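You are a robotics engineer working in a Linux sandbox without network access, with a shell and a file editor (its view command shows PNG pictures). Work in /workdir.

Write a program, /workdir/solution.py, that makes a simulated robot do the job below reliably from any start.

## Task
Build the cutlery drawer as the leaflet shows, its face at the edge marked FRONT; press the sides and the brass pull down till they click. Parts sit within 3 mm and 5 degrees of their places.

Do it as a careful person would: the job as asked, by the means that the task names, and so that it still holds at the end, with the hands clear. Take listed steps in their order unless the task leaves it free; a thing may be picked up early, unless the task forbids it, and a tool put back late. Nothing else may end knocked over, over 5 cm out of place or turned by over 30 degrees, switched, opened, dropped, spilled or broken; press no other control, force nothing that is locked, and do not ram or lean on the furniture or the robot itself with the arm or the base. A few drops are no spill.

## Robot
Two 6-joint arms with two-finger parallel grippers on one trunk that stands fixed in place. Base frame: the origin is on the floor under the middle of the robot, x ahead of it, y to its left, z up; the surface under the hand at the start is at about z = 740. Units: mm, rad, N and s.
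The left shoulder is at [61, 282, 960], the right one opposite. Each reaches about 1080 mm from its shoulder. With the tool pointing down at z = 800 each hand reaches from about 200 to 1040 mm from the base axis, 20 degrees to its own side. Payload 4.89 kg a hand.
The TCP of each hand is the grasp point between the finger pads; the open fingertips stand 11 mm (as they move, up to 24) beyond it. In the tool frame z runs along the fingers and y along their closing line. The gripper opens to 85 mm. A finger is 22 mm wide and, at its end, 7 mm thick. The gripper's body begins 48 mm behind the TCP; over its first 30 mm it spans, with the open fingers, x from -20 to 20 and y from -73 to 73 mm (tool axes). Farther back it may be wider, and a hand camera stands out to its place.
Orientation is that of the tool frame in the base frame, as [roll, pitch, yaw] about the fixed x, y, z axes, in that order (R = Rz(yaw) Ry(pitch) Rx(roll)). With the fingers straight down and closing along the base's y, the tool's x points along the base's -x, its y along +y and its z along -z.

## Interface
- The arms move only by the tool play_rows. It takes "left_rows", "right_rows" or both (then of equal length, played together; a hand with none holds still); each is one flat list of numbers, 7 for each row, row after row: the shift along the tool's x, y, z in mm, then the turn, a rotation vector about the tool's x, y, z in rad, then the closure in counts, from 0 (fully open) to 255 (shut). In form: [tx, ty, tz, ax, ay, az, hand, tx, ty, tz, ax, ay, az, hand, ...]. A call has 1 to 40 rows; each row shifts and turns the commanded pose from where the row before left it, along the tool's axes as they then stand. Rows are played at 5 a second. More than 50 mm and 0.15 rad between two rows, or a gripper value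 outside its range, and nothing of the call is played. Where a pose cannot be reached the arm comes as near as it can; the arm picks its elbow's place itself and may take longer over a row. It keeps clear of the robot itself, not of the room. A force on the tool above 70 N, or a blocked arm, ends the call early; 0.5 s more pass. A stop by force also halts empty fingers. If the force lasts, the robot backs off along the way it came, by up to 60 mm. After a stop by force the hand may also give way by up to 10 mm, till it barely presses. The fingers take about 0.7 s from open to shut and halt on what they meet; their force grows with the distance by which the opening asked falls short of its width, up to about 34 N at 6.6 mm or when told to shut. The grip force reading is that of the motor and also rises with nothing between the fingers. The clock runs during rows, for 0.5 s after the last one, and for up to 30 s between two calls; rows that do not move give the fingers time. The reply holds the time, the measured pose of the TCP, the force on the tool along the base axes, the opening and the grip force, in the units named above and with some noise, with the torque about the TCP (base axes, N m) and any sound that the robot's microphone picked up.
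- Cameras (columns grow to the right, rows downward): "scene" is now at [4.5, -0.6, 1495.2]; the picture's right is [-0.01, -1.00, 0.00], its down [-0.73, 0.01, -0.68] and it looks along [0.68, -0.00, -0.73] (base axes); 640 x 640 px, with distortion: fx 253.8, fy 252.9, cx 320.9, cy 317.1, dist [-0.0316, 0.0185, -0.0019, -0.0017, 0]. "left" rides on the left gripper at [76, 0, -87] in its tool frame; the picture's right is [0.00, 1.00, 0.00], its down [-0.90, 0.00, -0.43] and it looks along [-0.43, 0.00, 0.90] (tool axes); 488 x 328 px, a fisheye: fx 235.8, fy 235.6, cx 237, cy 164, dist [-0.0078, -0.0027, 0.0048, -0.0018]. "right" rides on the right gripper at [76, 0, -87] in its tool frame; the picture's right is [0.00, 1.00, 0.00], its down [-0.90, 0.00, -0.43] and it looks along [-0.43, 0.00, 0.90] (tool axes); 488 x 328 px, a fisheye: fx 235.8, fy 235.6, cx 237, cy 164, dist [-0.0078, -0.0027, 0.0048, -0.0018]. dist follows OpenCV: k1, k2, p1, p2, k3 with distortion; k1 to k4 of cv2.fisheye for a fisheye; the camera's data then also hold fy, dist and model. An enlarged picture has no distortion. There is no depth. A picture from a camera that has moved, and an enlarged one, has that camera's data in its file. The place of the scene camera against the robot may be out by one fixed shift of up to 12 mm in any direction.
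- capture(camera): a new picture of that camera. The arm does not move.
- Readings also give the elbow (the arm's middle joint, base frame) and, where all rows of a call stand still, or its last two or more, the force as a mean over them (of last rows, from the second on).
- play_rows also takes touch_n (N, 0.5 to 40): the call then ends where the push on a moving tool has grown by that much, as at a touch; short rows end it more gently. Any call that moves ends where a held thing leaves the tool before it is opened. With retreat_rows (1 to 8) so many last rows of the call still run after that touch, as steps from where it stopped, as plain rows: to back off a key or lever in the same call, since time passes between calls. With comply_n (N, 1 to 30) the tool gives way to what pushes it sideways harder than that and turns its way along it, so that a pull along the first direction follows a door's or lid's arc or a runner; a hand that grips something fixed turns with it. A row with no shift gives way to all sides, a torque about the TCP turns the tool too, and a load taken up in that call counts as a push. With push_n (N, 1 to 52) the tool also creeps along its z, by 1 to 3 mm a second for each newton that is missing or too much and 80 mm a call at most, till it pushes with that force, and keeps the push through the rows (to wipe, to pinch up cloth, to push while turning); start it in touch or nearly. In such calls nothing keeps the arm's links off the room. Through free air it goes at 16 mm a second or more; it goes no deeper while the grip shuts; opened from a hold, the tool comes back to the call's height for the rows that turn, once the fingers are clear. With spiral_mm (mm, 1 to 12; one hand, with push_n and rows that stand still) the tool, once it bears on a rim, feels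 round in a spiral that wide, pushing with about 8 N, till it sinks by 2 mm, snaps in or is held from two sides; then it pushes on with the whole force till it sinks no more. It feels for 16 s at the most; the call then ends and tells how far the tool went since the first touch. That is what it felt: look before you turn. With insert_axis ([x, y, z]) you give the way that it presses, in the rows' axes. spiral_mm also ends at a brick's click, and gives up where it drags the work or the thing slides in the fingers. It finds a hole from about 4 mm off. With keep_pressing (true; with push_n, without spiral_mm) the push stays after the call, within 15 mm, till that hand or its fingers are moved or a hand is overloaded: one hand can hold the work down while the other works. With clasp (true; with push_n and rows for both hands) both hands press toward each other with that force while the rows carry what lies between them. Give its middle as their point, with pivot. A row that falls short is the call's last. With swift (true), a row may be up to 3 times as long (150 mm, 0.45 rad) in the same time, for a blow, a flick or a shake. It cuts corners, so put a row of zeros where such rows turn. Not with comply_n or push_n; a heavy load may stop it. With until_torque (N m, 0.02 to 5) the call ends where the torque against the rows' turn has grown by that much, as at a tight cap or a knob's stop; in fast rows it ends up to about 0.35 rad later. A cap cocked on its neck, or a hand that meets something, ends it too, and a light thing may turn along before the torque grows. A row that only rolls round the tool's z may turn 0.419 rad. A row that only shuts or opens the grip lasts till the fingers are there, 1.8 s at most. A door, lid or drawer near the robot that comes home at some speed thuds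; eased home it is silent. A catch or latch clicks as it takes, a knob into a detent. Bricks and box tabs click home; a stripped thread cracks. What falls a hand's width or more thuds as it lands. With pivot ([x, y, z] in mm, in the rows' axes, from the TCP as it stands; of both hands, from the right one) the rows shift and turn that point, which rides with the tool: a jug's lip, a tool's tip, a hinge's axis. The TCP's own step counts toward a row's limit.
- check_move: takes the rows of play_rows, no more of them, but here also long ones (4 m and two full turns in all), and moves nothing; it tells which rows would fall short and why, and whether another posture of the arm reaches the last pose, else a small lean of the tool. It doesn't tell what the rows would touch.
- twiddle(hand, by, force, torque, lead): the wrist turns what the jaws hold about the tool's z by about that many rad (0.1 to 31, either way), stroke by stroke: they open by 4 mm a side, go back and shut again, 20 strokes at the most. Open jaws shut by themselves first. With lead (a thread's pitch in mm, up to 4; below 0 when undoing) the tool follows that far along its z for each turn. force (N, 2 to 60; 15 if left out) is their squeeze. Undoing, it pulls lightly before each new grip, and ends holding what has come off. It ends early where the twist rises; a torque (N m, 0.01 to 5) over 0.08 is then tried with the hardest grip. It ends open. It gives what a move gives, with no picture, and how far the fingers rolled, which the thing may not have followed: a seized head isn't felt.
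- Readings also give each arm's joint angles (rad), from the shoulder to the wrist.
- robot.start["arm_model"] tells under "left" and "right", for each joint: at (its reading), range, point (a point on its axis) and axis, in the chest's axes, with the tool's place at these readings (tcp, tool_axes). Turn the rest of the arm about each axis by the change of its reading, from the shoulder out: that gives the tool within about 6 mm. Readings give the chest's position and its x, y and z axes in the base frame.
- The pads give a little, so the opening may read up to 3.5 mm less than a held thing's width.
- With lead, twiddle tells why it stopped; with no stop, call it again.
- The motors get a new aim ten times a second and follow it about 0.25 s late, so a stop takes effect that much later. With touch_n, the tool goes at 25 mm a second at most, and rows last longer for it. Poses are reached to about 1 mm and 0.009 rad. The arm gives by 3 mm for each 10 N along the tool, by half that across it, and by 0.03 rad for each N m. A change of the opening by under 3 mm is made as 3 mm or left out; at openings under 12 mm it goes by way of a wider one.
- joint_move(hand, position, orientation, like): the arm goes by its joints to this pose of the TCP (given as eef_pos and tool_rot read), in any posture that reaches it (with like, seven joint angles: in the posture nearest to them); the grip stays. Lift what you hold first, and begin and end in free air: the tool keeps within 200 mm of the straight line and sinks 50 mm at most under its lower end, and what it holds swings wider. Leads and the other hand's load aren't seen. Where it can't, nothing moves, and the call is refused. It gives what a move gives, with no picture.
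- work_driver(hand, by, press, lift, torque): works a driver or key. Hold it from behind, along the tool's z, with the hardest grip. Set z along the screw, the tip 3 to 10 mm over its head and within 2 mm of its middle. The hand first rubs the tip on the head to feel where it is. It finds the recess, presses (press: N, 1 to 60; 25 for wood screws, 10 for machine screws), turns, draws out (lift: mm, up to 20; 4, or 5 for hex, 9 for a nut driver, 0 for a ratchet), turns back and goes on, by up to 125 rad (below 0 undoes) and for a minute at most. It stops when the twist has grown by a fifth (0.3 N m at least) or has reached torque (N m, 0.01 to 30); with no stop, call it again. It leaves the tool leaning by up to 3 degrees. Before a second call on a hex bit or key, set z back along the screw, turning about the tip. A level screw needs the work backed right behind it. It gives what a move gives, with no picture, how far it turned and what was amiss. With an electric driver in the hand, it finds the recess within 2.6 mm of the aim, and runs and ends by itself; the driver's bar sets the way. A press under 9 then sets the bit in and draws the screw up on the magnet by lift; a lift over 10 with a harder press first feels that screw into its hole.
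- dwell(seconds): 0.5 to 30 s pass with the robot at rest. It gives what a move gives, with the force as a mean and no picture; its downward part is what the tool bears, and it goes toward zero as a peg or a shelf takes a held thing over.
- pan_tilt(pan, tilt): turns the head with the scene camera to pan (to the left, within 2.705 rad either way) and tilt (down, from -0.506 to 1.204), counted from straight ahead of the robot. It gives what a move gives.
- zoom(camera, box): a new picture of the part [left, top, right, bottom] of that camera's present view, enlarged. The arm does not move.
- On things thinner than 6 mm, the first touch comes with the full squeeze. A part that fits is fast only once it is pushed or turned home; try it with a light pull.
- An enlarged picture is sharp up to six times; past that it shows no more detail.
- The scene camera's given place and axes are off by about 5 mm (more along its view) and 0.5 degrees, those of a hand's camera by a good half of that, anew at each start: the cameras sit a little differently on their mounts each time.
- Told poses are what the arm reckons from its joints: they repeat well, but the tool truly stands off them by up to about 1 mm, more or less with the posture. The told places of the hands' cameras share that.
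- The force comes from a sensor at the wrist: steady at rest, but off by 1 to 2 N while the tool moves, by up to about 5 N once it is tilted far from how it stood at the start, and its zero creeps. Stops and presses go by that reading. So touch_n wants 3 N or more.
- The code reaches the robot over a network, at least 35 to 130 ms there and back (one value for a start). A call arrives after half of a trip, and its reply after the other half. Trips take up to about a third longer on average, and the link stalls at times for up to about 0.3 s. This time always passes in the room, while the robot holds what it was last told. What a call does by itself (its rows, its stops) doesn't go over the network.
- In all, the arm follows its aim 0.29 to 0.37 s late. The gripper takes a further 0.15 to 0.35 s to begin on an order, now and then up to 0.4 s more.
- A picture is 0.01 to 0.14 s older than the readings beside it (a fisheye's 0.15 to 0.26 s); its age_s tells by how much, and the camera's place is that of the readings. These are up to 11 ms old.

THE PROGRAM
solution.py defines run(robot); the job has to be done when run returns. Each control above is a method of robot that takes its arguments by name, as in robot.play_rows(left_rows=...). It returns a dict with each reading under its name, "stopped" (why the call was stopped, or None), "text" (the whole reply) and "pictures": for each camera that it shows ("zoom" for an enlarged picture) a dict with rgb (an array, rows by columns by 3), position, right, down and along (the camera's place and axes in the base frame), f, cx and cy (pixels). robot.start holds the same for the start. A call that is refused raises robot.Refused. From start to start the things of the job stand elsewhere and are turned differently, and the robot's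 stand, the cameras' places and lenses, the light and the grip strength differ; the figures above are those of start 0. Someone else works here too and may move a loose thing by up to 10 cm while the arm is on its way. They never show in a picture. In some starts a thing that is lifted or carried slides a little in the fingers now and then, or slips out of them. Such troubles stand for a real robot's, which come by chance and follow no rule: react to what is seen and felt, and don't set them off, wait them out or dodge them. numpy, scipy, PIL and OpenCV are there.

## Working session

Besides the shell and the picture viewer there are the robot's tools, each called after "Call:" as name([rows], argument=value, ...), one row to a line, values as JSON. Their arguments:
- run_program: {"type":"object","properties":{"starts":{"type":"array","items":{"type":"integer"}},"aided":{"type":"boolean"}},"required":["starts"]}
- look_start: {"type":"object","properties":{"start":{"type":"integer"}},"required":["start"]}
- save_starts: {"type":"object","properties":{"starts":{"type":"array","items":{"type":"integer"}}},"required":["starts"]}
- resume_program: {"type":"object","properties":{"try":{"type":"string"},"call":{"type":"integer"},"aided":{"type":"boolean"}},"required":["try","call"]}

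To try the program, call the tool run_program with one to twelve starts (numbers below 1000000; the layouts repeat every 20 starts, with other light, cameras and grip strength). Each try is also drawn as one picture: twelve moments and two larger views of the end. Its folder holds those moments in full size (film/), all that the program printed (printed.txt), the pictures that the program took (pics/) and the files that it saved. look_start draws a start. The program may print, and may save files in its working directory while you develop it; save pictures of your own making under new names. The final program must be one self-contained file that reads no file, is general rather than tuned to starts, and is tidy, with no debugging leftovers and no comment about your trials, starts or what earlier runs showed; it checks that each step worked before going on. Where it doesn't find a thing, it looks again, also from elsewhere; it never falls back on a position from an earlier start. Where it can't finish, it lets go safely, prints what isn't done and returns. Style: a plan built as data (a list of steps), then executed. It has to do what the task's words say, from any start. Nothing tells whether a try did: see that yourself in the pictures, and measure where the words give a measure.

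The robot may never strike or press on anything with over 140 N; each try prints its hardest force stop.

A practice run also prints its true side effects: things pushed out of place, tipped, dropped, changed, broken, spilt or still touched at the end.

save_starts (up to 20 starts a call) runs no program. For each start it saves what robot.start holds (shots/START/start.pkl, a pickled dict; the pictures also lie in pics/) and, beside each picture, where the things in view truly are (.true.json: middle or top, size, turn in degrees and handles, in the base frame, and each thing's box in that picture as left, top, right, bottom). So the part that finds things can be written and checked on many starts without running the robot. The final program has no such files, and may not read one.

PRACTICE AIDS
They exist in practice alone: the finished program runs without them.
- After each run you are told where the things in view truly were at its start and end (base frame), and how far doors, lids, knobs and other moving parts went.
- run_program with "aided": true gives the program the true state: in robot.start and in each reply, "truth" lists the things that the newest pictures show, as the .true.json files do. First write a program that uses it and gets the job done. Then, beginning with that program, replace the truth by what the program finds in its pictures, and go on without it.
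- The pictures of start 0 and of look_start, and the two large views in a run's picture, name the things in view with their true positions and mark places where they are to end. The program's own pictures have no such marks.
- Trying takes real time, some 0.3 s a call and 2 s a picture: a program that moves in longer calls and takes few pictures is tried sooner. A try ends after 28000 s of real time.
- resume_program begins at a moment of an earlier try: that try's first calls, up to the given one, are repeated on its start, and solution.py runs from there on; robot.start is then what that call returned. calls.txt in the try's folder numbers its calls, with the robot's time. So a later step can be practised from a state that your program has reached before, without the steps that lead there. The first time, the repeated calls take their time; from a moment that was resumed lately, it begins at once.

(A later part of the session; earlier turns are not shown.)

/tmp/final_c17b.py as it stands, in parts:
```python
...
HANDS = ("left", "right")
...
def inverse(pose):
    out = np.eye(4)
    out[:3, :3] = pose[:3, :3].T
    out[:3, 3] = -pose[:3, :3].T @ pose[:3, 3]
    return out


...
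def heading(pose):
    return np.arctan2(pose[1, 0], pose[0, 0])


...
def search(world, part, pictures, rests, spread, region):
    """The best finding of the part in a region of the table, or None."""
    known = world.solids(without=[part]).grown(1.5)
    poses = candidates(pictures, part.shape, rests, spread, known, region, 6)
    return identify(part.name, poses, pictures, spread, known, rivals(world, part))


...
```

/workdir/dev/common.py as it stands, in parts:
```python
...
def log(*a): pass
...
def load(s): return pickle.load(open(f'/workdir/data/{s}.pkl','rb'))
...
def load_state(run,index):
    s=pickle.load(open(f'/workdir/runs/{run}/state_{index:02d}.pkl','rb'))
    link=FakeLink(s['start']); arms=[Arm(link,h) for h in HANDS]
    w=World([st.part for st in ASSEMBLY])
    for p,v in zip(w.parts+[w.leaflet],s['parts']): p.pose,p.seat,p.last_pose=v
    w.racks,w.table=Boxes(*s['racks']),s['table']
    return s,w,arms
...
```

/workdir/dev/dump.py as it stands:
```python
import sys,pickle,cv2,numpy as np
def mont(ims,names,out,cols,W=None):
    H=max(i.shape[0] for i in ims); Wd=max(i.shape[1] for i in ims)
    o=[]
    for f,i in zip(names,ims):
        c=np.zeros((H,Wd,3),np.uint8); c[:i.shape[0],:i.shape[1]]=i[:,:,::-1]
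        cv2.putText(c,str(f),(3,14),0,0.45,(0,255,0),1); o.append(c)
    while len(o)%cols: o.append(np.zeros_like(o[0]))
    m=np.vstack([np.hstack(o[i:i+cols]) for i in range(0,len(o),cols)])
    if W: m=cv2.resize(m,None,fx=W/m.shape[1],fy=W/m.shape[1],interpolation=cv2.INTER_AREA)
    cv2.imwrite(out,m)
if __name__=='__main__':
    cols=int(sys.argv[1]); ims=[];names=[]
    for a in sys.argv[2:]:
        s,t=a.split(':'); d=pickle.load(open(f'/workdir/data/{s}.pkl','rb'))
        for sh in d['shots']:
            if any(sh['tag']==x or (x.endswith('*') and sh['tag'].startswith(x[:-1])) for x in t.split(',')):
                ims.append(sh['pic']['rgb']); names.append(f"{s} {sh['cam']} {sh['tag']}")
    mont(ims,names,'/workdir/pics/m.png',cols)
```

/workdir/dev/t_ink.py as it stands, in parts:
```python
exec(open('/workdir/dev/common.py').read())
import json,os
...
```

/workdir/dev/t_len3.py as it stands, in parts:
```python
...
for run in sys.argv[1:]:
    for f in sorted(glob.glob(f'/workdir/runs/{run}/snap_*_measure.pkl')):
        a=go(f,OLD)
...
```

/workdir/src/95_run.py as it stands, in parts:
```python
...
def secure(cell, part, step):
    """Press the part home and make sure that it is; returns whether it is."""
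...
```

```bash
cd /workdir; export OMP_NUM_THREADS=1 OPENBLAS_NUM_THREADS=1; cat > dev/t_till.py <<'EOF'
exec(open('/workdir/dev/common.py').read())
import re,os
rows=[]
for run in sorted(os.listdir('/workdir/runs')):
    if not ('030'<run<'049') or not os.path.exists(f'/workdir/runs/{run}/log.txt'): continue
    t=open(f'/workdir/runs/{run}/log.txt').read()
    if 'STEP 14' not in t: continue
    t=t.split('STEP 14')[1].split('STEP 15')[0]
    m=re.search(r'#(\d+) cpu\d+\] insert (\w+) till(.*?)#(\d+) cpu\d+\] secure.*?off \[(.*?)\]',t,re.S)
    if not m: continue
    snaps=[f for f in sorted(glob.glob(f'/workdir/runs/{run}/snap_*_measure.pkl')) if int(m[1])<int(f.split('snap_')[1].split('_')[0])<int(m[4])]
    if not snaps: continue
    d=pickle.load(open(snaps[-1],'rb')); B=d['parts'][0][1]; T=inverse(B)@d['tools'][HANDS.index(m[2])]
    off=np.array(m[5].split(),float); P=inverse(B)@d['parts'][d['part']][1]
    if P[0,0]<0: off[[0,1,3,4]]*=-1
    rims=len(re.findall('rim ',m[3]))
    rows.append((abs(T[1,1])>0.7,abs(T[2,2]),f"{run} {m[2]:5} close {'y' if abs(T[1,1])>0.7 else 'x'} tcp {T[:2,3].round()} z {T[:3,2].round(1)} yaw {np.degrees(heading(B)):4.0f} rims {rims} off {off[[0,1,2,5]]}",off))
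rows.sort(key=lambda r:r[:2])
for r in rows: print(r[2])
for k in (False,True):
    O=np.array([r[3] for r in rows if r[0]==k]); print(k,len(O),O.mean(0),O.std(0))
EOF
python3 dev/t_till.py
```

```text
048_start260 right close x tcp [ 0. 79.] z [ 0.   0.5 -0.9] yaw  -96 rims 1 off [-0.1 -0.1 -0.9 -4.6]
043_start240 right close x tcp [ 1. 79.] z [ 0.   0.5 -0.9] yaw  -84 rims 1 off [ 0.1  0.5 -0.7  2.7]
031_start208 right close x tcp [-0. 94.] z [ 0.  -0.5 -0.9] yaw   97 rims 1 off [ 0.4  0.1 -0.4  2.1]
048_start268 right close x tcp [ 0. 95.] z [ 0.  -0.5 -0.9] yaw   97 rims 1 off [ 0.5  0.7 -0.5  0.9]
043_start248 right close x tcp [-1. 94.] z [ 0.  -0.5 -0.9] yaw   95 rims 1 off [ 0.7 -0.3 -0.6  5.4]
032_start217 right close x tcp [-0. 92.] z [ 0.  -0.3 -0.9] yaw   94 rims 1 off [ 0.7 -0.6 -0.7 -0.7]
031_start200 right close x tcp [-1. 81.] z [ 0.   0.3 -0.9] yaw  -91 rims 1 off [-0.  -0.  -0.7 -1.4]
047_start253 right close x tcp [-0. 92.] z [-0.  -0.3 -0.9] yaw   84 rims 1 off [-0.3 -0.6 -0.7  2.9]
031_start204 right close x tcp [-1. 80.] z [ 0.   0.3 -0.9] yaw  -92 rims 1 off [-0.  -0.2 -0.6 -1.7]
043_start244 right close x tcp [ 1. 79.] z [ 0.   0.3 -0.9] yaw  -89 rims 1 off [ 0.1 -0.1 -1.   0.2]
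032_start213 right close x tcp [ 1. 90.] z [ 0.  -0.3 -0.9] yaw   84 rims 1 off [-0.2 -0.3 -0.8 -3.2]
042_start233 right close x tcp [-1. 91.] z [ 0.  -0.3 -0.9] yaw   85 rims 1 off [-0.4 -0.3 -1.   3.8]
044_start51 right close x tcp [-1. 84.] z [-0.   0.2 -1. ] yaw  -80 rims 1 off [ 0.   0.1 -0.6  5.8]
032_start215 right close x tcp [-0. 84.] z [ 0.   0.2 -1. ] yaw  -96 rims 1 off [ 0.  -0.2 -0.3  0.9]
047_start255 right close x tcp [-1. 84.] z [-0.   0.2 -1. ] yaw  -98 rims 1 off [-0.6  0.1 -0.2 -1.8]
032_start211 right close x tcp [ 2. 83.] z [ 0.   0.2 -1. ] yaw  -83 rims 1 off [-1.9 -0.3 -0.2  5.5]
042_start235 right close x tcp [ 1. 85.] z [-0.   0.2 -1. ] yaw  -98 rims 1 off [-0.1  0.3 -0.4 -4.8]
042_start231 right close x tcp [-0. 84.] z [ 0.   0.2 -1. ] yaw  -80 rims 1 off [ 0.2 -1.7  0.   6.4]
047_start251 right close x tcp [-0. 84.] z [ 0.   0.2 -1. ] yaw  -80 rims 1 off [ 0.3 -0.6 -0.5  4.1]
048_start267 right close x tcp [ 1. 88.] z [ 0. -0. -1.] yaw  -89 rims 1 off [ 0.   1.  -0.8 -0.9]
043_start239 right close x tcp [ 0. 88.] z [ 0. -0. -1.] yaw  178 rims 1 off [-0.6 -0.5 -0.5 -0.6]
035_start229 right close x tcp [ 0. 87.] z [-0. -0. -1.] yaw  -96 rims 1 off [-0.3 -0.6 -0.4 -2.6]
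031_start209 right close x tcp [ 0. 86.] z [ 0. -0. -1.] yaw  -90 rims 1 off [-0.1 -0.8 -0.6 -0.6]
043_start247 right close x tcp [ 0. 87.] z [ 0. -0. -1.] yaw  -91 rims 1 off [-0.8  0.9 -0.8  0.4]
042_start230 right close x tcp [-2. 88.] z [ 0.  0. -1.] yaw   90 rims 1 off [-0.3  0.5 -0.7  1.3]
031_start207 right close x tcp [ 0. 86.] z [-0. -0. -1.] yaw  -91 rims 1 off [-0.6  0.5 -0.4  1.8]
047_start259 right close x tcp [-0. 87.] z [-0.  0. -1.] yaw -175 rims 1 off [-0.4 -0.9 -0.4 -1.9]
047_start252 right close x tcp [ 0. 87.] z [-0. -0. -1.] yaw  178 rims 1 off [-0.3 -0.5 -0.6 -1.6]
047_start256 right close x tcp [ 1. 85.] z [-0. -0. -1.] yaw  -92 rims 1 off [ 0.9 -0.4 -0.3  7.1]
032_start214 right close x tcp [-0. 86.] z [ 0. -0. -1.] yaw  -92 rims 1 off [ 0.   0.6 -0.5  0.1]
044_start56 right close x tcp [-0. 87.] z [-0. -0. -1.] yaw  -87 rims 1 off [ 0.1 -0.7 -0.3  2.6]
032_start218 right close x tcp [-0. 87.] z [-0.  0. -1.] yaw   -3 rims 1 off [ 1.8  0.2 -0.3  0.1]
031_start205 right close x tcp [-1. 88.] z [ 0.  0. -1.] yaw  -93 rims 1 off [ 0.1 -0.4  0.1  6.3]
044_start50 right close x tcp [-1. 87.] z [ 0.  0. -1.] yaw   93 rims 1 off [-0.3 -0.5 -0.8  1.3]
047_start250 right close x tcp [-0. 86.] z [-0. -0. -1.] yaw   92 rims 1 off [-0.3 -0.8 -0.8  4.4]
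042_start232 right close x tcp [ 0. 86.] z [-0.  0. -1.] yaw  178 rims 1 off [-0.1  0.1 -0.5 -0.3]
031_start206 right close x tcp [ 1. 86.] z [-0.  0. -1.] yaw  -82 rims 1 off [ 0.3 -0.  -0.2  7. ]
032_start216 right close x tcp [-1. 88.] z [-0. -0. -1.] yaw  -89 rims 1 off [ 0.4 -1.2 -0.2  0.3]
048_start269 right close x tcp [-0. 87.] z [ 0.  0. -1.] yaw  -92 rims 1 off [ 0.1 -0.8 -0.2 -6.2]
042_start249 right close x tcp [ 0. 87.] z [ 0. -0. -1.] yaw  -99 rims 1 off [-0.3  0.5 -0.6 -2.5]
032_start219 right close x tcp [-1. 86.] z [ 0.  0. -1.] yaw -174 rims 1 off [-0.4 -0.8 -0.4  3. ]
047_start258 right close x tcp [-1. 86.] z [ 0.  0. -1.] yaw   -3 rims 2 off [ 0.5 -1.2 -0.5  0.8]
047_start254 right close x tcp [ 0. 86.] z [-0.  0. -1.] yaw  -94 rims 1 off [-0.1  0.6 -0.1  5.7]
048_start266 right close x tcp [-1. 86.] z [-0.  0. -1.] yaw  -84 rims 1 off [ 0.3 -0.3  0.   1.2]
043_start236 right close x tcp [ 0. 85.] z [ 0. -0. -1.] yaw  -89 rims 1 off [-0.2  0.3 -0.4  3.6]
043_start238 right close x tcp [ 0. 86.] z [ 0.  0. -1.] yaw   -3 rims 1 off [-0.2 -0.8 -0.4  0.4]
032_start210 right close x tcp [-0. 86.] z [ 0.  0. -1.] yaw   89 rims 1 off [-0.7  0.  -0.9  3.7]
032_start212 right close x tcp [-0. 86.] z [-0.  0. -1.] yaw  178 rims 1 off [-0.6 -0.5 -0.5 -0.5]
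048_start264 right close x tcp [-1. 87.] z [-0.  0. -1.] yaw  -89 rims 1 off [-0.4  0.6 -0.6  2.8]
042_start234 right close x tcp [ 0. 86.] z [ 0.  0. -1.] yaw  -93 rims 1 off [-0.4 -0.4 -0.3  4.1]
048_start265 right close x tcp [ 2. 85.] z [ 0.  0. -1.] yaw  -90 rims 1 off [ 0.   0.6 -0.   3.4]
042_start246 right close x tcp [-0. 86.] z [-0.  0. -1.] yaw  -74 rims 1 off [ 0.1 -0.2 -0.5  0.6]
048_start261 right close y tcp [-30.  61.] z [ 0.6 -0.  -0.8] yaw   93 rims 1 off [ 0.3 -0.3 -0.4  0.7]
031_start201 right close y tcp [-50.  60.] z [ 0.6  0.  -0.8] yaw   89 rims 1 off [-0.1 -0.6 -0.3  8.1]
043_start243 right close y tcp [29. 62.] z [-0.6  0.  -0.8] yaw  175 rims 1 off [ 0.1 -0.2 -0.4  0.6]
042_start241 right close y tcp [-48.  62.] z [ 0.6 -0.  -0.8] yaw   91 rims 1 off [ 0.1  0.2 -0.3 -2.8]
048_start263 right close y tcp [26. 62.] z [-0.5  0.  -0.9] yaw -177 rims 1 off [-0.5 -0.7 -0.5  0.3]
031_start203 right close y tcp [28. 63.] z [-0.5 -0.  -0.9] yaw -178 rims 1 off [ 0.  -1.  -0.3  2.5]
043_start242 right close y tcp [-22.  61.] z [ 0.2 -0.  -1. ] yaw   -8 rims 1 off [ 0.8 -0.1 -0.7 -1.9]
044_start57 right close y tcp [-22.  61.] z [ 0.2 -0.  -1. ] yaw   94 rims 1 off [ 0.3 -1.  -0.8 -0.6]
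047_start257 right close y tcp [-22.  61.] z [ 0.2 -0.  -1. ] yaw   94 rims 1 off [-0.3 -2.1 -0.5 -0.1]
042_start237 right close y tcp [-23.  60.] z [ 0.2  0.  -1. ] yaw   90 rims 1 off [ 0.1 -1.3 -0.5 -5.5]
031_start202 right close y tcp [-23.  61.] z [ 0.2 -0.  -1. ] yaw   -8 rims 1 off [ 0.4 -0.3 -0.9 -2.1]
043_start245 right close y tcp [-24.  62.] z [ 0.2 -0.  -1. ] yaw  -87 rims 1 off [ 0.3 -1.   0.2  2.6]
048_start262 right close y tcp [-22.  62.] z [ 0.2  0.  -1. ] yaw   -8 rims 1 off [ 0.7  0.8 -0.8  1.6]
False 52 [-0.07 -0.18 -0.48 -2.47 -0.12  1.28] [0.51 0.57 0.26 1.8  1.45 3.11]
True 13 [ 0.17 -0.58 -0.48 -2.42  1.53  0.26] [0.35 0.7  0.28 2.82 2.31 3.13]
```

```bash
cd /workdir && cp -r src /tmp/src_before_c18 && wc -l src/* && cat src/60_world.py && cat dev/t_280.py
```

```text
    22 src/00_head.py
   169 src/10_geometry.py
   142 src/20_shapes.py
   275 src/30_pictures.py
   247 src/40_search.py
   231 src/50_arm.py
   162 src/60_world.py
   460 src/70_planning.py
   114 src/75_cell.py
   445 src/80_survey.py
   322 src/85_skills.py
    33 src/90_plan.py
   189 src/95_run.py
  2811 total
# ---------------------------------------------------------------------------------------------
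# What is known of the things on the table
# ---------------------------------------------------------------------------------------------

RACK_FLOOR, RACK_HEIGHT, RACK_LENGTH = 10.0, 22.0, 160.0


def seat(name, x, y, foot=12.0, yaw=0.0):
    """A part's pose in the bottom's frame: x to the right, y away from the edge marked FRONT."""
    return shift(x, y, foot - 6 + SHAPES[name].half[2]) @ spin(Z, yaw)


@dataclass(eq=False)
class Part:
    """A thing with its pose, None while that isn't known, its seat once it is built in, the
    directions in which it wouldn't be dragged, and the tool's poses at which it wasn't grasped."""
    name: str
    pose: np.ndarray = None
    seat: np.ndarray = None
    last_pose: np.ndarray = None
    snags: tuple = ()
    misses: tuple = ()

    @property
    def shape(self):
        return SHAPES[self.name]

    def boxes(self):
        return self.shape.boxes.at(self.pose)

    def lose(self):
        self.last_pose, self.pose, self.seat = self.pose, None, None


def joined(boxes):
    return sum(boxes, Boxes())


def upright(shape, pose):
    """Of the poses that leave the shape alike, the one whose z points most upward."""
    return max((pose @ turn for turn in shape.symmetries), key=lambda alike: round(alike[2, 2], 1))


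def squared(pose):
    """The pose, turned so that the axis that is nearest to the upright is truly upright."""
    axis = pose[:3, np.abs(pose[2, :3]).argmax()]
    turn = np.cross(axis * np.sign(axis[2]), Z)
    return moved_to(spin(unit(turn), np.arcsin(np.linalg.norm(turn))) @ pose, pose[:3, 3])


def nearest_alike(shape, pose, other):
    """Of the poses that leave the shape alike, the one nearest to the other."""
    likes = (pose @ turn for turn in shape.symmetries)
    return min(likes, key=lambda alike: apart(shape, alike, other))


def apart(shape, pose, other):
    """How far the shape's corners move, at the most, from one pose to the other."""
    corners = shape.hull.corners()[0]
    return np.linalg.norm(carry(pose, corners) - carry(other, corners), axis=1).max()


def rack_slot(shape, pose):
    """The piece of rack under a part that stands in one."""
    foot = pose[2, 3] - shape.half[2] - TABLE
    if abs(pose[2, 2]) < 0.999 or abs(foot - RACK_FLOOR) > 3.5 or shape.half[1] > 10:
        return Boxes()
    length, width = min(shape.half[0] + 5, RACK_LENGTH / 2), shape.half[1] + 8
    slot = Boxes.spans((-length, length, -width, width, 0, RACK_HEIGHT))
    return slot.at(shift(*pose[:2, 3], TABLE) @ spin(Z, heading(pose)))


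class World:
    """The parts, the leaflet, the racks and the table's extent."""

    def __init__(self, names):
        self.bottom, self.leaflet = Part("bottom", seat=np.eye(4)), Part("leaflet")
        self.parts = [self.bottom] + [Part(name) for name in names]
        self.racks, self.drawer_doubted = Boxes(), False
        self.table = np.array([[400.0, -650.0], [1300.0, 650.0]])

    @property
    def built(self):
        return [part for part in self.parts if part.seat is not None]

    @property
    def loose(self):
        return [part for part in self.parts if part.seat is None and part.pose is not None]

    def next_part(self, name):
        """A part of this name that isn't built in yet."""
        return next(part for part in self.parts if part.name == name and part.seat is None)

    def solids(self, without=()):
        """The boxes of the parts and the leaflet."""
        boxes = joined(part.boxes() for part in self.parts
                       if part.pose is not None and part not in without)
        if self.leaflet.pose is None or self.leaflet in without:
            return boxes
        foot = self.leaflet.pose @ shift(z=-self.leaflet.shape.half[2])
        prop = Boxes.spans((-215, 215, 80, 220, 0, 110)).at(
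            shift(*foot[:3, 3]) @ spin(Z, heading(foot)))
        return boxes + self.leaflet.boxes().grown(10) + prop

    def edges(self, without=()):
        return sum((part.shape.edges.at(part.pose) for part in self.parts
                    if part.pose is not None and part not in without), self.bottom.shape.edges[:0])

    def obstacles(self, without=()):
        return self.solids(without) + self.racks

    def racked(self, part):
        slot = rack_slot(part.shape, part.pose)
        return len(slot) > 0 and slot.grown(-6).gap(self.racks) < 0

    def on_table(self, boxes, margin):
        return within(self.table + [[margin], [-margin]], boxes.corners()).all()

    def settled(self, shape, pose):
        """The pose, set squarely on the table or in a rack if it nearly is, and never too low."""
        square, corners = squared(pose), shape.boxes.at(pose).corners()
        rests = [shift(z=TABLE + floor - shape.hull.at(square).lowest()) @ square
                 for floor in (0, RACK_FLOOR)]
        rest = min(rests, key=lambda rest: apart(shape, rest, pose))
        if apart(shape, rest, pose) < 5.5:
            return rest
        return shift(z=np.max(TABLE - corners[within(self.table, corners), 2], initial=0)) @ pose

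    def accept(self, part, finding, least):
        """Note a finding that scores well enough; returns whether the part's pose is known."""
        if finding and finding.score >= least:
            part.pose = upright(part.shape, self.settled(part.shape, finding.pose))
        return part.pose is not None

    def around(self, place, distance):
        """The region of the table that lies round a place."""
        return np.clip(place[:2] + [[-distance], [distance]], *self.table)

    def set_drawer(self, pose):
        for part in self.built:
            part.pose = pose @ part.seat

    def drawer(self, colours=TINTS):
        """The built parts of these colours, as one shape without the edges in its joints."""
        shape = copy.copy(self.bottom.shape)
        parts = [part for part in self.built if part.shape.colour in colours]
        solids = [part.shape.boxes.at(part.seat) for part in parts]
        shape.boxes, shape.edges = joined(solids), shape.edges[:0]
        for index, part in enumerate(parts):
            edges = part.shape.edges.at(part.seat)
            others = joined(solids[:index] + solids[index + 1:]).grown(1.5)
            shape.edges += edges[~others.contain(edges.points)]
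        return shape

    def imagined(self):
        """A copy to try plans in."""
        other = copy.copy(self)
        other.parts = [copy.copy(part) for part in self.parts]
        other.bottom = other.parts[0]
        return other


exec(open('/workdir/dev/snap.py').read())
s,w,arms=load_state('048_start260',4)
w.set_drawer(shift(716,35,746)@spin(Z,np.radians(-86)))
w.next_part('cross divider').pose=shift(640,420,762.5)@spin(Z,np.radians(67))
part=w.next_part('inner front'); step=ASSEMBLY[2]
goal=w.bottom.pose@step.seat; ob=w.obstacles(without=[part])
print('table',w.table); print(np.c_[w.racks.centres,w.racks.extents()][w.racks.centres[:,1]<0])
for yaw in (-94,86):
    part.pose=shift(624,-294,746)@spin(Z,np.radians(yaw))@spin(X,np.pi/2)
    H=list(ways_to_hold(arms,ob,part)); print('holds',len(H),[(h.arm.side,round(h.cost,1),h.grasp.opening) for h in H[:6]])
    S=list(ways_to_seat(arms,ob,part.name,goal)); print('seats',len(S))
    for n,f in (('transfer',lambda:plan_transfer(arms,w,part,goal)),('handover',lambda:plan_handover(arms,w,part,goal)),('drag',lambda:plan_drag(arms,w,part))):
        t=time.time(); r=f(); print(n,r is not None,round(time.time()-t,1), r if n=='drag' else '')
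```

```bash
cd /workdir && cat src/80_survey.py
```

```text
# ---------------------------------------------------------------------------------------------
# Finding things
# ---------------------------------------------------------------------------------------------

SURE, LIKELY, DOUBTFUL = 0.72, 0.6, 0.48
FLOATING = (12.0, 12.0, 12.0, 0.01, 0.01, 0.06)
CLOSE = (4.0, 4.0, 2.0, 0.03, 0.03, 0.04)
STANDING = (6.0, 6.0, 0.05, 0.002, 0.002, 0.06)
SLIDING = (5.0, 5.0, 0.3, 0.001, 0.001, 0.03)
POSTURE_ERROR = (0.7, 0.7, 0.6, 0.0005, 0.0005, 0.001)
SEARCH_ORDER = ("inner front", "back", "face", "till", "right side", "left side", "cross divider",
                "long divider", "short divider", "pull")


def usual_rests(name):
    """How the part stands on the table or in a rack."""
    half = SHAPES[name].half
    return [shift(z=TABLE + floor + half[2]) for floor in (0, RACK_FLOOR)[:1 + (half[1] < 10)]]


def odd_rests(name, floors):
    """How the thing may lie or lean, rolled about its length or with one end raised, at these
    heights above the table.  A short thing may also stand on its end."""
    shape = SHAPES[name]
    rolls = np.arange(4 if len(shape.symmetries) > 2 else 8) * np.pi / 4
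    slopes = [slope for slope in np.minimum((12, 30) / shape.half[0], 0.72) if slope > 0.19]
    turns = [spin(X, roll) for roll in rolls]
    raises = [np.arcsin(slope) for slope in slopes] + [np.pi / 2] * int(shape.half[0] < 40)
    raises += [-angle for angle in raises if len(shape.symmetries) < 4]
    turns += [spin(Y, angle) @ turn for angle in raises
              for turn in (turns[::2] if abs(angle) < 1 else turns[:1])]
    return [shift(z=TABLE + floor - shape.boxes.at(turn).lowest()) @ turn
            for turn in turns for floor in floors]


def rivals(world, part):
    """The names of the parts, not yet found, that this one may be taken for."""
    return [other.name for other in world.parts
            if other.pose is None and other.name == LOOKALIKES.get(part.name)]


def search(world, part, pictures, rests, spread, region):
    """The best finding of the part in a region of the table, or None."""
    known = world.solids(without=[part]).grown(1.5)
    poses = candidates(pictures, part.shape, rests, spread, known, region, 6)
    return identify(part.name, poses, pictures, spread, known, rivals(world, part))


def search_upright(world, part, pictures, region):
    return search(world, part, pictures, usual_rests(part.name), RESTING, region)


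def unexplained(world, part, pictures):
    """The pictures without the edges of the other things that are known."""
    others = world.edges(without=[part]), world.solids(without=[part, world.leaflet])
    return [picture.without(*others, world.leaflet.boxes()) for picture in pictures]


def search_fallen(world, part, pictures, region):
    pictures = unexplained(world, part, pictures)
    return search(world, part, pictures, odd_rests(part.name, (4,)), LEANING, region)


def tiles(cell):
    """Enlarged pictures of the whole table."""
    (front, right), (_, left) = cell.world.table
    return [cell.from_afar(np.array([front + 270, y, TABLE]), 280)
            for y in np.linspace(right + 190, left - 190, 5)]


def sweep(cell):
    """Pictures from the hands, of one piece of the table after the other."""
    for x, y in ((780, 350), (780, -350), (1000, -380), (1000, 380), (560, 400), (560, 0),
                 (560, -400), (950, 0), (850, -600), (850, 600)):
        place = np.array([x, y, TABLE])
        picture = cell.view(cell.nearest(place)[0], place, 330)
        if picture:
            yield picture


def ink(picture, pose, known):
    """The shares of print and of hidden spots on the strip where the word FRONT would be."""
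    points = carry(pose, np.mgrid[-70:70:1.0, -105:-65:1.0, 6:7].transpose(1, 2, 3, 0)[:, :, 0])
    pixels = picture.project(points)
    hidden = (known + picture.arms.grown(4)).hide(picture.eye, points.reshape(-1, 3))
    seen = picture.shows(pixels) & ~hidden.reshape(points.shape[:2])
    blue = picture.sample(picture.smooth[..., 2], pixels)
    ground = cv2.morphologyEx(blue, cv2.MORPH_CLOSE, np.ones((11, 11), np.uint8))
    return np.mean(seen & (blue < 0.92 * ground)), np.mean(~seen)


def turn_to_front(world, pictures):
    """Turn the bottom's frame so that the printed edge is its front; returns whether the print
    itself was seen."""
    known = world.solids(without=[world.bottom]).grown(5)
    poses = [world.bottom.pose, world.bottom.pose @ HALF_TURN["z"]]
    shares = np.array([np.mean([ink(picture, pose, known) for picture in pictures], 0)
                       for pose in poses])
    world.bottom.pose = poses[np.argmax(shares @ (1, 0.01))]
    return shares[:, 0].max() > 0.015


def read_front(cell, pictures):
    """Read the bottom's print in the pictures, or else in closer ones from other sides."""
    place = cell.world.bottom.pose[:3, 3]
    views = (cell.view(arm, place, 230, turn) for arm in cell.nearest(place) for turn in (1, -1))
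    if not any(turn_to_front(cell.world, [picture])
               for picture in itertools.chain(pictures, filter(None, views))):
        raise Setback("the word FRONT isn't to be seen")


def lying(pose):
    """The bottom's pose, laid flat on the table."""
    return shift(*pose[:2, 3], TABLE + SHAPES["bottom"].half[2]) @ spin(Z, heading(pose))


def fit_hand_mounts(pictures, pose):
    """Fit the bottom, from this pose on, and the mounts of the hands' cameras to the pictures."""
    shape, estimate = SHAPES["bottom"], Estimate(pose, (15, 15, 0.3, 0.001, 0.001, 0.05))
    mounts = list(dict.fromkeys(picture.mount for picture in pictures))
    for mount in mounts:
        mount.adjust(-mount.change)
    sightings = [Sighting(picture, shape, estimate, Boxes()) for picture in pictures]
    fit(sightings, [estimate], (30, 15, 8))
    fit(sightings, [estimate, *mounts], (8, 4, 2))
    for sighting in sightings:
        sighting.estimate = Estimate(estimate.pose, POSTURE_ERROR)
    fit(sightings, [*(sighting.estimate for sighting in sightings), *mounts], (4, 2, 1))
    return judge(pictures, shape, estimate.pose, Boxes())


def calibrate(cell, far_pictures):
    """Find the bottom, and on it how the cameras sit on their mounts.  Returns the pictures."""
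    world, bottom, scene = cell.world, cell.world.bottom, cell.mounts["scene"]
    seen = search(world, bottom, far_pictures, usual_rests("bottom"), FLOATING, world.table)
    if not seen or seen.score < 0.3:
        raise Setback("the drawer's bottom isn't to be seen")
    bottom.pose = lying(seen.pose)
    views = [cell.view(arm, bottom.pose[:3, 3], distance, arm.sign * turn) for arm in cell.arms
             for distance, turn in ((330, -0.3), (280, -1.4), (250, 0.9))]
    pictures = [picture for picture in views if picture]
    crosswise = bottom.pose, bottom.pose @ spin(Z, np.pi / 2)
    finding = fit_hand_mounts(
        pictures, max(crosswise, key=lambda pose: fit_hand_mounts(pictures, pose).evidence))
    if finding.score < 0.3:
        raise Setback("the hands' cameras don't show the drawer's bottom where it seemed to be")
    bottom.pose = finding.pose
    scene.adjust(np.r_[(bottom.pose - seen.pose)[:3, 3] @ cell.overview.told[:3, :3], 0, 0, 0])
    fit([Sighting(picture, bottom.shape, Estimate(bottom.pose, RESTING), Boxes())
         for picture in far_pictures], [scene], (8, 4, 2, 1))
    return pictures


def find_leaflet(world, picture):
    """The leaflet leans away from the robot; find where its white foot meets the table."""
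    half = world.leaflet.shape.half
    rest = shift(z=TABLE + 6) @ spin(X, -0.62) @ shift(z=half[2])
    rim = np.array([(x, 0, -1) for x in np.linspace(-1, 1, 12)]
                   + [(x, 0, z) for x in (-1, 1) for z in np.linspace(-0.9, -0.5, 4)])
    turns = np.array([spin(Z, yaw - np.pi / 2) @ rest for yaw in np.linspace(-0.3, 0.3, 13)])
    (front, right), (rear, left) = world.table
    places = np.mgrid[front + 200:rear:10, right + 250:left - 250:15, 0:1].reshape(3, -1).T
    rates = np.zeros((len(turns), len(places)))
    for (colour, margin), (row, turn) in itertools.product((("white", -8), ("table", 12)),
                                                           enumerate(turns)):
        pixels = picture.project(places[:, None] + carry(turn, rim * (half + margin)))
        rates[row] += picture.sample(np.uint8(picture.colours[colour]), pixels).mean(1)
    row, column = np.unravel_index(rates.argmax(), rates.shape)
    pose = shift(*places[column]) @ turns[row]
    finding = refine([picture], world.leaflet.shape, pose, RESTING, Boxes(), (12, 6))
    world.leaflet.pose = finding.pose


def sunk(world, part, pictures, above):
    """The finding of the part somewhere straight under a pose, or None."""
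    known = world.solids(without=[part])
    poses = (raised(squared(above), -drop) for drop in range(0, 200, 5))
    poses = itertools.takewhile(
        lambda pose: clearance(part.shape.boxes.at(pose), known.grown(-3)) > -3, poses)
    poses = sorted(poses, key=lambda pose: -judge(pictures, part.shape, pose, known).score)
    return identify(part.name, poses[:3], pictures, LEANING, known, rivals(world, part))


def improved(world, part, pictures, finding, gain):
    """A part may be fitted along some of its edges only; vary its pose while that gains enough."""
    known = world.solids(without=[part]).grown(1.5)
    while finding and 0.35 < finding.score < 0.88 - gain:
        poses = [pose for varied_by in (tipped, shifted)
                 for pose in varied_by(pictures, part.shape, finding.pose, known)]
        other = identify(part.name, poses, pictures, LEANING, known, rivals(world, part))
        if not other or other.score < finding.score + gain or other.merit < finding.merit:
            break
        finding = other
    return finding


def refit_neighbours(world, pictures, place):
    """Fit the loose parts round a place anew: what has fallen there may have pushed them."""
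    for part in world.loose:
        if np.linalg.norm(part.pose[:2, 3] - place[:2]) < 200:
            known = world.solids(without=[part]).grown(1.5)
            finding = refine(pictures, part.shape, part.pose, CLOSE, known, (5.0, 2.5, 1.2, 0.8))
            before = judge(pictures, part.shape, part.pose, known)
            world.accept(part, finding, max(LIKELY, before.score + 0.1))


def search_around(world, part, pictures, near, before):
    """The best finding of a part that stands, or has fallen, near a pose; or None.  The newest
    pictures are searched, also without what is known, and the finding before is weighed anew."""
    if part.last_pose is not None:
        refit_neighbours(world, pictures, near[:3, 3])
    shape, known = part.shape, world.solids(without=[part]).grown(1.5)
    region, drawer = world.around(near[:3, 3], 260), world.drawer().boxes.at(world.bottom.pose)
    by_drawer = len(world.built) > 1 and shape.hull.at(near).gap(drawer, 150) < 150
    rests = odd_rests(part.name, (4, 22, 57, 80) if by_drawer else (4, 22))
    remainders = unexplained(world, part, pictures)
    poses = [before.pose] if before else []
    for views in (pictures, remainders):
        guesses = candidates(views[-3:], shape, rests, LEANING, known, region, 400)
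        poses += list(agreed(views, shape, guesses, known, 5))
    standing = search_upright(world, part, pictures, region)
    if standing and part.last_pose is not None:
        poses.append(standing.pose @ HALF_TURN["y"])
    findings = [sunk(world, part, remainders, near),
                standing and judge(remainders, shape, standing.pose, known),
                identify(part.name, poses, remainders, LEANING, known, rivals(world, part))]
    log('   found', [f and (round(f.score, 2), round(f.merit)) for f in findings])
    return improved(world, part, remainders, likeliest(findings), 0.03)


def look_for(cell, part, near):
    """Look for a part near a pose, from more and more sides and each time at the best finding
    so far; returns whether it was found."""
    place, pictures, finding = np.r_[near[:2, 3], TABLE + 20], [], None
    for choice, turn, least in ((0, 0.0, SURE), (0, 1.3, LIKELY), (1, 0.0, LIKELY),
                                (0, -1.3, DOUBTFUL)):
        arm = cell.nearest(place)[choice]
        picture = cell.view(arm, place, 300, turn)
        if picture:
            close_by = surroundings(place, part.shape.half[0] + 90)
            pictures += [picture, cell.zoom(arm.side, picture, close_by),
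                         cell.from_afar(place, 260)]
            finding = search_around(cell.world, part, pictures, near, finding)
            if finding and finding.score > 0.4:
                in_view = np.linalg.norm(finding.pose[:3, 3] - place) < 100
                if cell.world.accept(part, finding, least if in_view else SURE):
                    return True
                place = finding.pose[:3, 3]
    return False


def find_parts(cell, pictures):
    """Find the missing parts, the plainest first.  What is unsure is looked at from close by."""
    world, more = cell.world, sweep(cell)

    def missing():
        return [part for name in SEARCH_ORDER for part in world.parts
                if part.name == name and part.pose is None]

    for count in (2, 4, 4):
        pictures = pictures + list(itertools.islice(more, count if missing() else 0))
        for part in missing():
            world.accept(part, search_upright(world, part, pictures, world.table), SURE)
        for part in missing():
            finding = search_upright(world, part, pictures, world.table)
            if not world.accept(part, finding, SURE):
                finding = likeliest([finding, search_fallen(world, part, pictures, world.table)])
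                if finding and not world.accept(part, finding, SURE) and finding.score > 0.4:
                    look_for(cell, part, finding.pose)


def rack_goes_on(slot, pictures, known):
    """Whether the pictures show the long edges of a rack at this slot."""
    along = slot.axes[0][:, 0]
    points = slot.centres[0] + RACK_HEIGHT / 2 * Z + np.outer(np.linspace(-50, 50, 12), along)
    edges = Edges(points, np.tile(along, (12, 1)), np.tile(20 * Z, (12, 2, 1)), np.zeros(12, bool))
    clarities = [picture.match(seen, 10)[2] for picture in pictures
                 for seen in [picture.visible(edges, known)] if len(seen.points)]
    return len(clarities) > 0 and np.concatenate(clarities).mean() > 0.6


def map_racks(world, pictures):
    """Note the racks under the parts, with their empty slots."""
    known = world.solids().grown(12)
    for slot in (rack_slot(part.shape, part.pose) for part in world.loose):
        if not len(slot) or slot.gap(world.bottom.boxes()) < -5:
            continue
        world.racks += slot
        for step in (-20 * slot.axes[0][:, 1], 20 * slot.axes[0][:, 1]):
            beyond = (slot.at(shift(*(count * step))) for count in range(1, 6))
            world.racks += joined(itertools.takewhile(
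                lambda empty: rack_goes_on(empty, pictures, known), beyond))


def map_table(world, pictures):
    """Note how far the table's top reaches."""
    xs, ys = np.arange(300.0, 1400.0, 10.0), np.arange(-950.0, 951.0, 10.0)
    spots = np.stack(np.meshgrid(xs, ys, [TABLE], indexing="ij"), -1)[:, :, 0]
    bare = np.zeros(spots.shape[:2], np.uint8)
    for picture in pictures:
        pixels = picture.project(spots)
        bare |= picture.shows(pixels) & picture.sample(np.uint8(picture.colours["table"]), pixels)
    bare = cv2.morphologyEx(bare, cv2.MORPH_OPEN, np.ones((4, 4), np.uint8))
    labels = cv2.connectedComponents(bare)[1]
    top = (labels > 0) & (np.bincount(labels.ravel())[labels] > 400)
    rows, columns = xs[top.sum(1) > 15], ys[top.sum(0) > 12]
    if min(len(rows), len(columns)) < 40:
        raise Setback("the table isn't to be seen")
    world.table = np.array([[rows[0] + 22, columns[0]], [rows[-1], columns[-1]]])


def survey(cell):
    """Find everything on the table."""
    world = cell.world
    for arm in cell.arms:
        cell.rest(arm)
    whole = cell.from_afar(np.array([750.0, 0.0, TABLE]), 760)
    map_table(world, [whole])
    far_pictures = tiles(cell)
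    near_pictures = calibrate(cell, far_pictures)
    map_table(world, [whole])
    find_leaflet(world, whole)
    find_parts(cell, far_pictures + near_pictures[::3])
    turn_to_front(world, near_pictures)
    map_racks(world, far_pictures)


def find(cell, part):
    """Find a part that isn't where it was: first near there, then anywhere."""
    if part.last_pose is None or not look_for(cell, part, part.last_pose):
        for arm in cell.arms:
            cell.rest(arm)
        find_parts(cell, tiles(cell))
    if part.pose is None:
        raise Setback(f"the {part.name} isn't to be seen")


def find_lost(cell):
    for part in cell.world.parts:
        if part.pose is None and part.last_pose is not None:
            find(cell, part)


def confirm(world, part, pictures, least, earlier=()):
    """Measure a loose part from close by, and make sure that it is what and where it was: that
    it scores the least that is asked in the newest pictures."""
    twins = [other for other in world.loose if other.name == LOOKALIKES.get(part.name)]
    known, before = world.solids(without=[part]).grown(1.5), part.pose
    names = [twin.name for twin in twins]
    poses = [before] + ([] if earlier else shifted(pictures, part.shape, before, known))
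    squares = [world.settled(part.shape, squared(pose)) for pose in poses]
    finding, square = (identify(part.name, starts, [*earlier, *pictures], spread, known, names)
                       for starts, spread in ((poses, CLOSE), (squares, STANDING)))
    if square and (not finding or square.score > finding.score - 0.05):
        finding = square
    if finding and not earlier:
        finding = improved(world, part, pictures, finding, max(0.14, SURE - finding.score))
    log('   scores', finding and (round(finding.score, 2), round(judge(pictures, part.shape, finding.pose, known).score, 2)))
    if not finding or judge(pictures, part.shape, finding.pose, known).score < least:
        for unsure in [part] + ([] if finding else twins):
            unsure.lose()
        raise Setback(f"the {part.name} isn't where it was")
    part.pose = nearest_alike(part.shape, world.settled(part.shape, finding.pose), before)
    if apart(part.shape, part.pose, before) > 12:
        raise Setback(f"the {part.name} stands otherwise than it seemed")


def measure_drawer(world, pictures, mounts=()):
    """Fit the drawer, as far as it is built, and the given mounts to the pictures; search them
    if the drawer has moved.  Returns its sightings."""
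    shape, before = world.drawer(), lying(world.bottom.pose)
    known = world.solids(without=world.built).grown(3)
    finding = refine(pictures, shape, before, SLIDING, known, (5.0, 2.5, 1.2, 0.8), mounts)
    if finding.score < SURE:
        poses = candidates(pictures, world.drawer([shape.colour]), usual_rests("bottom"), RESTING,
                           known, world.around(before[:3, 3], 330), 4)
        poses = [lying(nearest_alike(shape, pose, before)) for pose in poses]
        poses += [before @ shift(*way) for way in 12 * np.array([X, -X, Y, -Y])]
        finding = max([finding] + [refine(pictures, shape, pose, SLIDING, known) for pose in poses],
                      key=lambda found: found.score)
    log('   drawer %.2f' % finding.score)
    close_by = judge(pictures[:1], shape, finding.pose, known)
    world.drawer_doubted = max(finding.score, close_by.score) < 0.4
    if world.drawer_doubted:
        raise Setback("the drawer isn't where it was")
    world.set_drawer(lying(finding.pose))
    estimate = Estimate(world.bottom.pose, SLIDING)
    return [Sighting(picture, shape, estimate, known) for picture in pictures]


def look_at_drawer(cell):
    """Measure the drawer from above, or from afar if no hand gets there; returns the pictures."""
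    place = cell.world.bottom.pose[:3, 3]
    views = (cell.view(arm, place, 290) for arm in cell.nearest(place))
    pictures = [next(filter(None, views), None) or cell.from_afar(place, 300)]
    measure_drawer(cell.world, pictures)
    return pictures


@dataclass
class Refit:
    """A way to fit a part anew: how far the fit may stray, the changes to start it from, round
    by round, and the rating that makes a wider one needless."""
    spread: tuple
    rounds: list
    enough: float = SURE

    def apply(self, part, pictures, known, pivot):
        """How well the pictures bear out the best fit, and its sightings."""
        best = part.pose
        for changes in self.rounds:
            fits = []
            for change in changes:
                estimate = Estimate(pivot @ change @ inverse(pivot) @ best, self.spread, pivot)
                sightings = [Sighting(picture, part.shape, estimate, known) for picture in pictures]
                fit(sightings, [estimate])
                score = judge(pictures, part.shape, estimate.pose, known).score
                fits.append((score - apart(part.shape, estimate.pose, part.pose) / 800, sightings))
            rating, sightings = max(fits, key=lambda fitted: fitted[0])
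            best = sightings[0].estimate.pose
        return rating, sightings


def measure_part(world, part, pictures, pivot, refits, drawer):
    """Fit the part about the pivot, more and more widely while it fits badly, and then together
    with the drawer's sightings and the cameras' mounts.  A wider fit counts only if it is better
    on the whole and hardly worse in any picture.  Returns how well the part fits."""
    known, rating, shares = world.solids(without=[part]).grown(0.5), -np.inf, 0.0
    for refit in refits:
        new_rating, new_sightings = refit.apply(part, pictures, known, pivot)
        new_shares = np.array([judge([picture], part.shape, new_sightings[0].estimate.pose,
                                     known).score for picture in pictures])
        if new_rating > rating + 0.08 and np.all(new_shares > shares - 0.18):
            rating, sightings, shares = new_rating, new_sightings, new_shares
        if rating > refit.enough:
            break
    unknowns = [estimate for sighting in sightings + drawer
                for estimate in (sighting.estimate, sighting.picture.mount)]
    fit(sightings + drawer, list(dict.fromkeys(unknowns)))
    part.pose = sightings[0].estimate.pose
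    if drawer:
        world.set_drawer(level(drawer[0].estimate.pose))
    return rating
```

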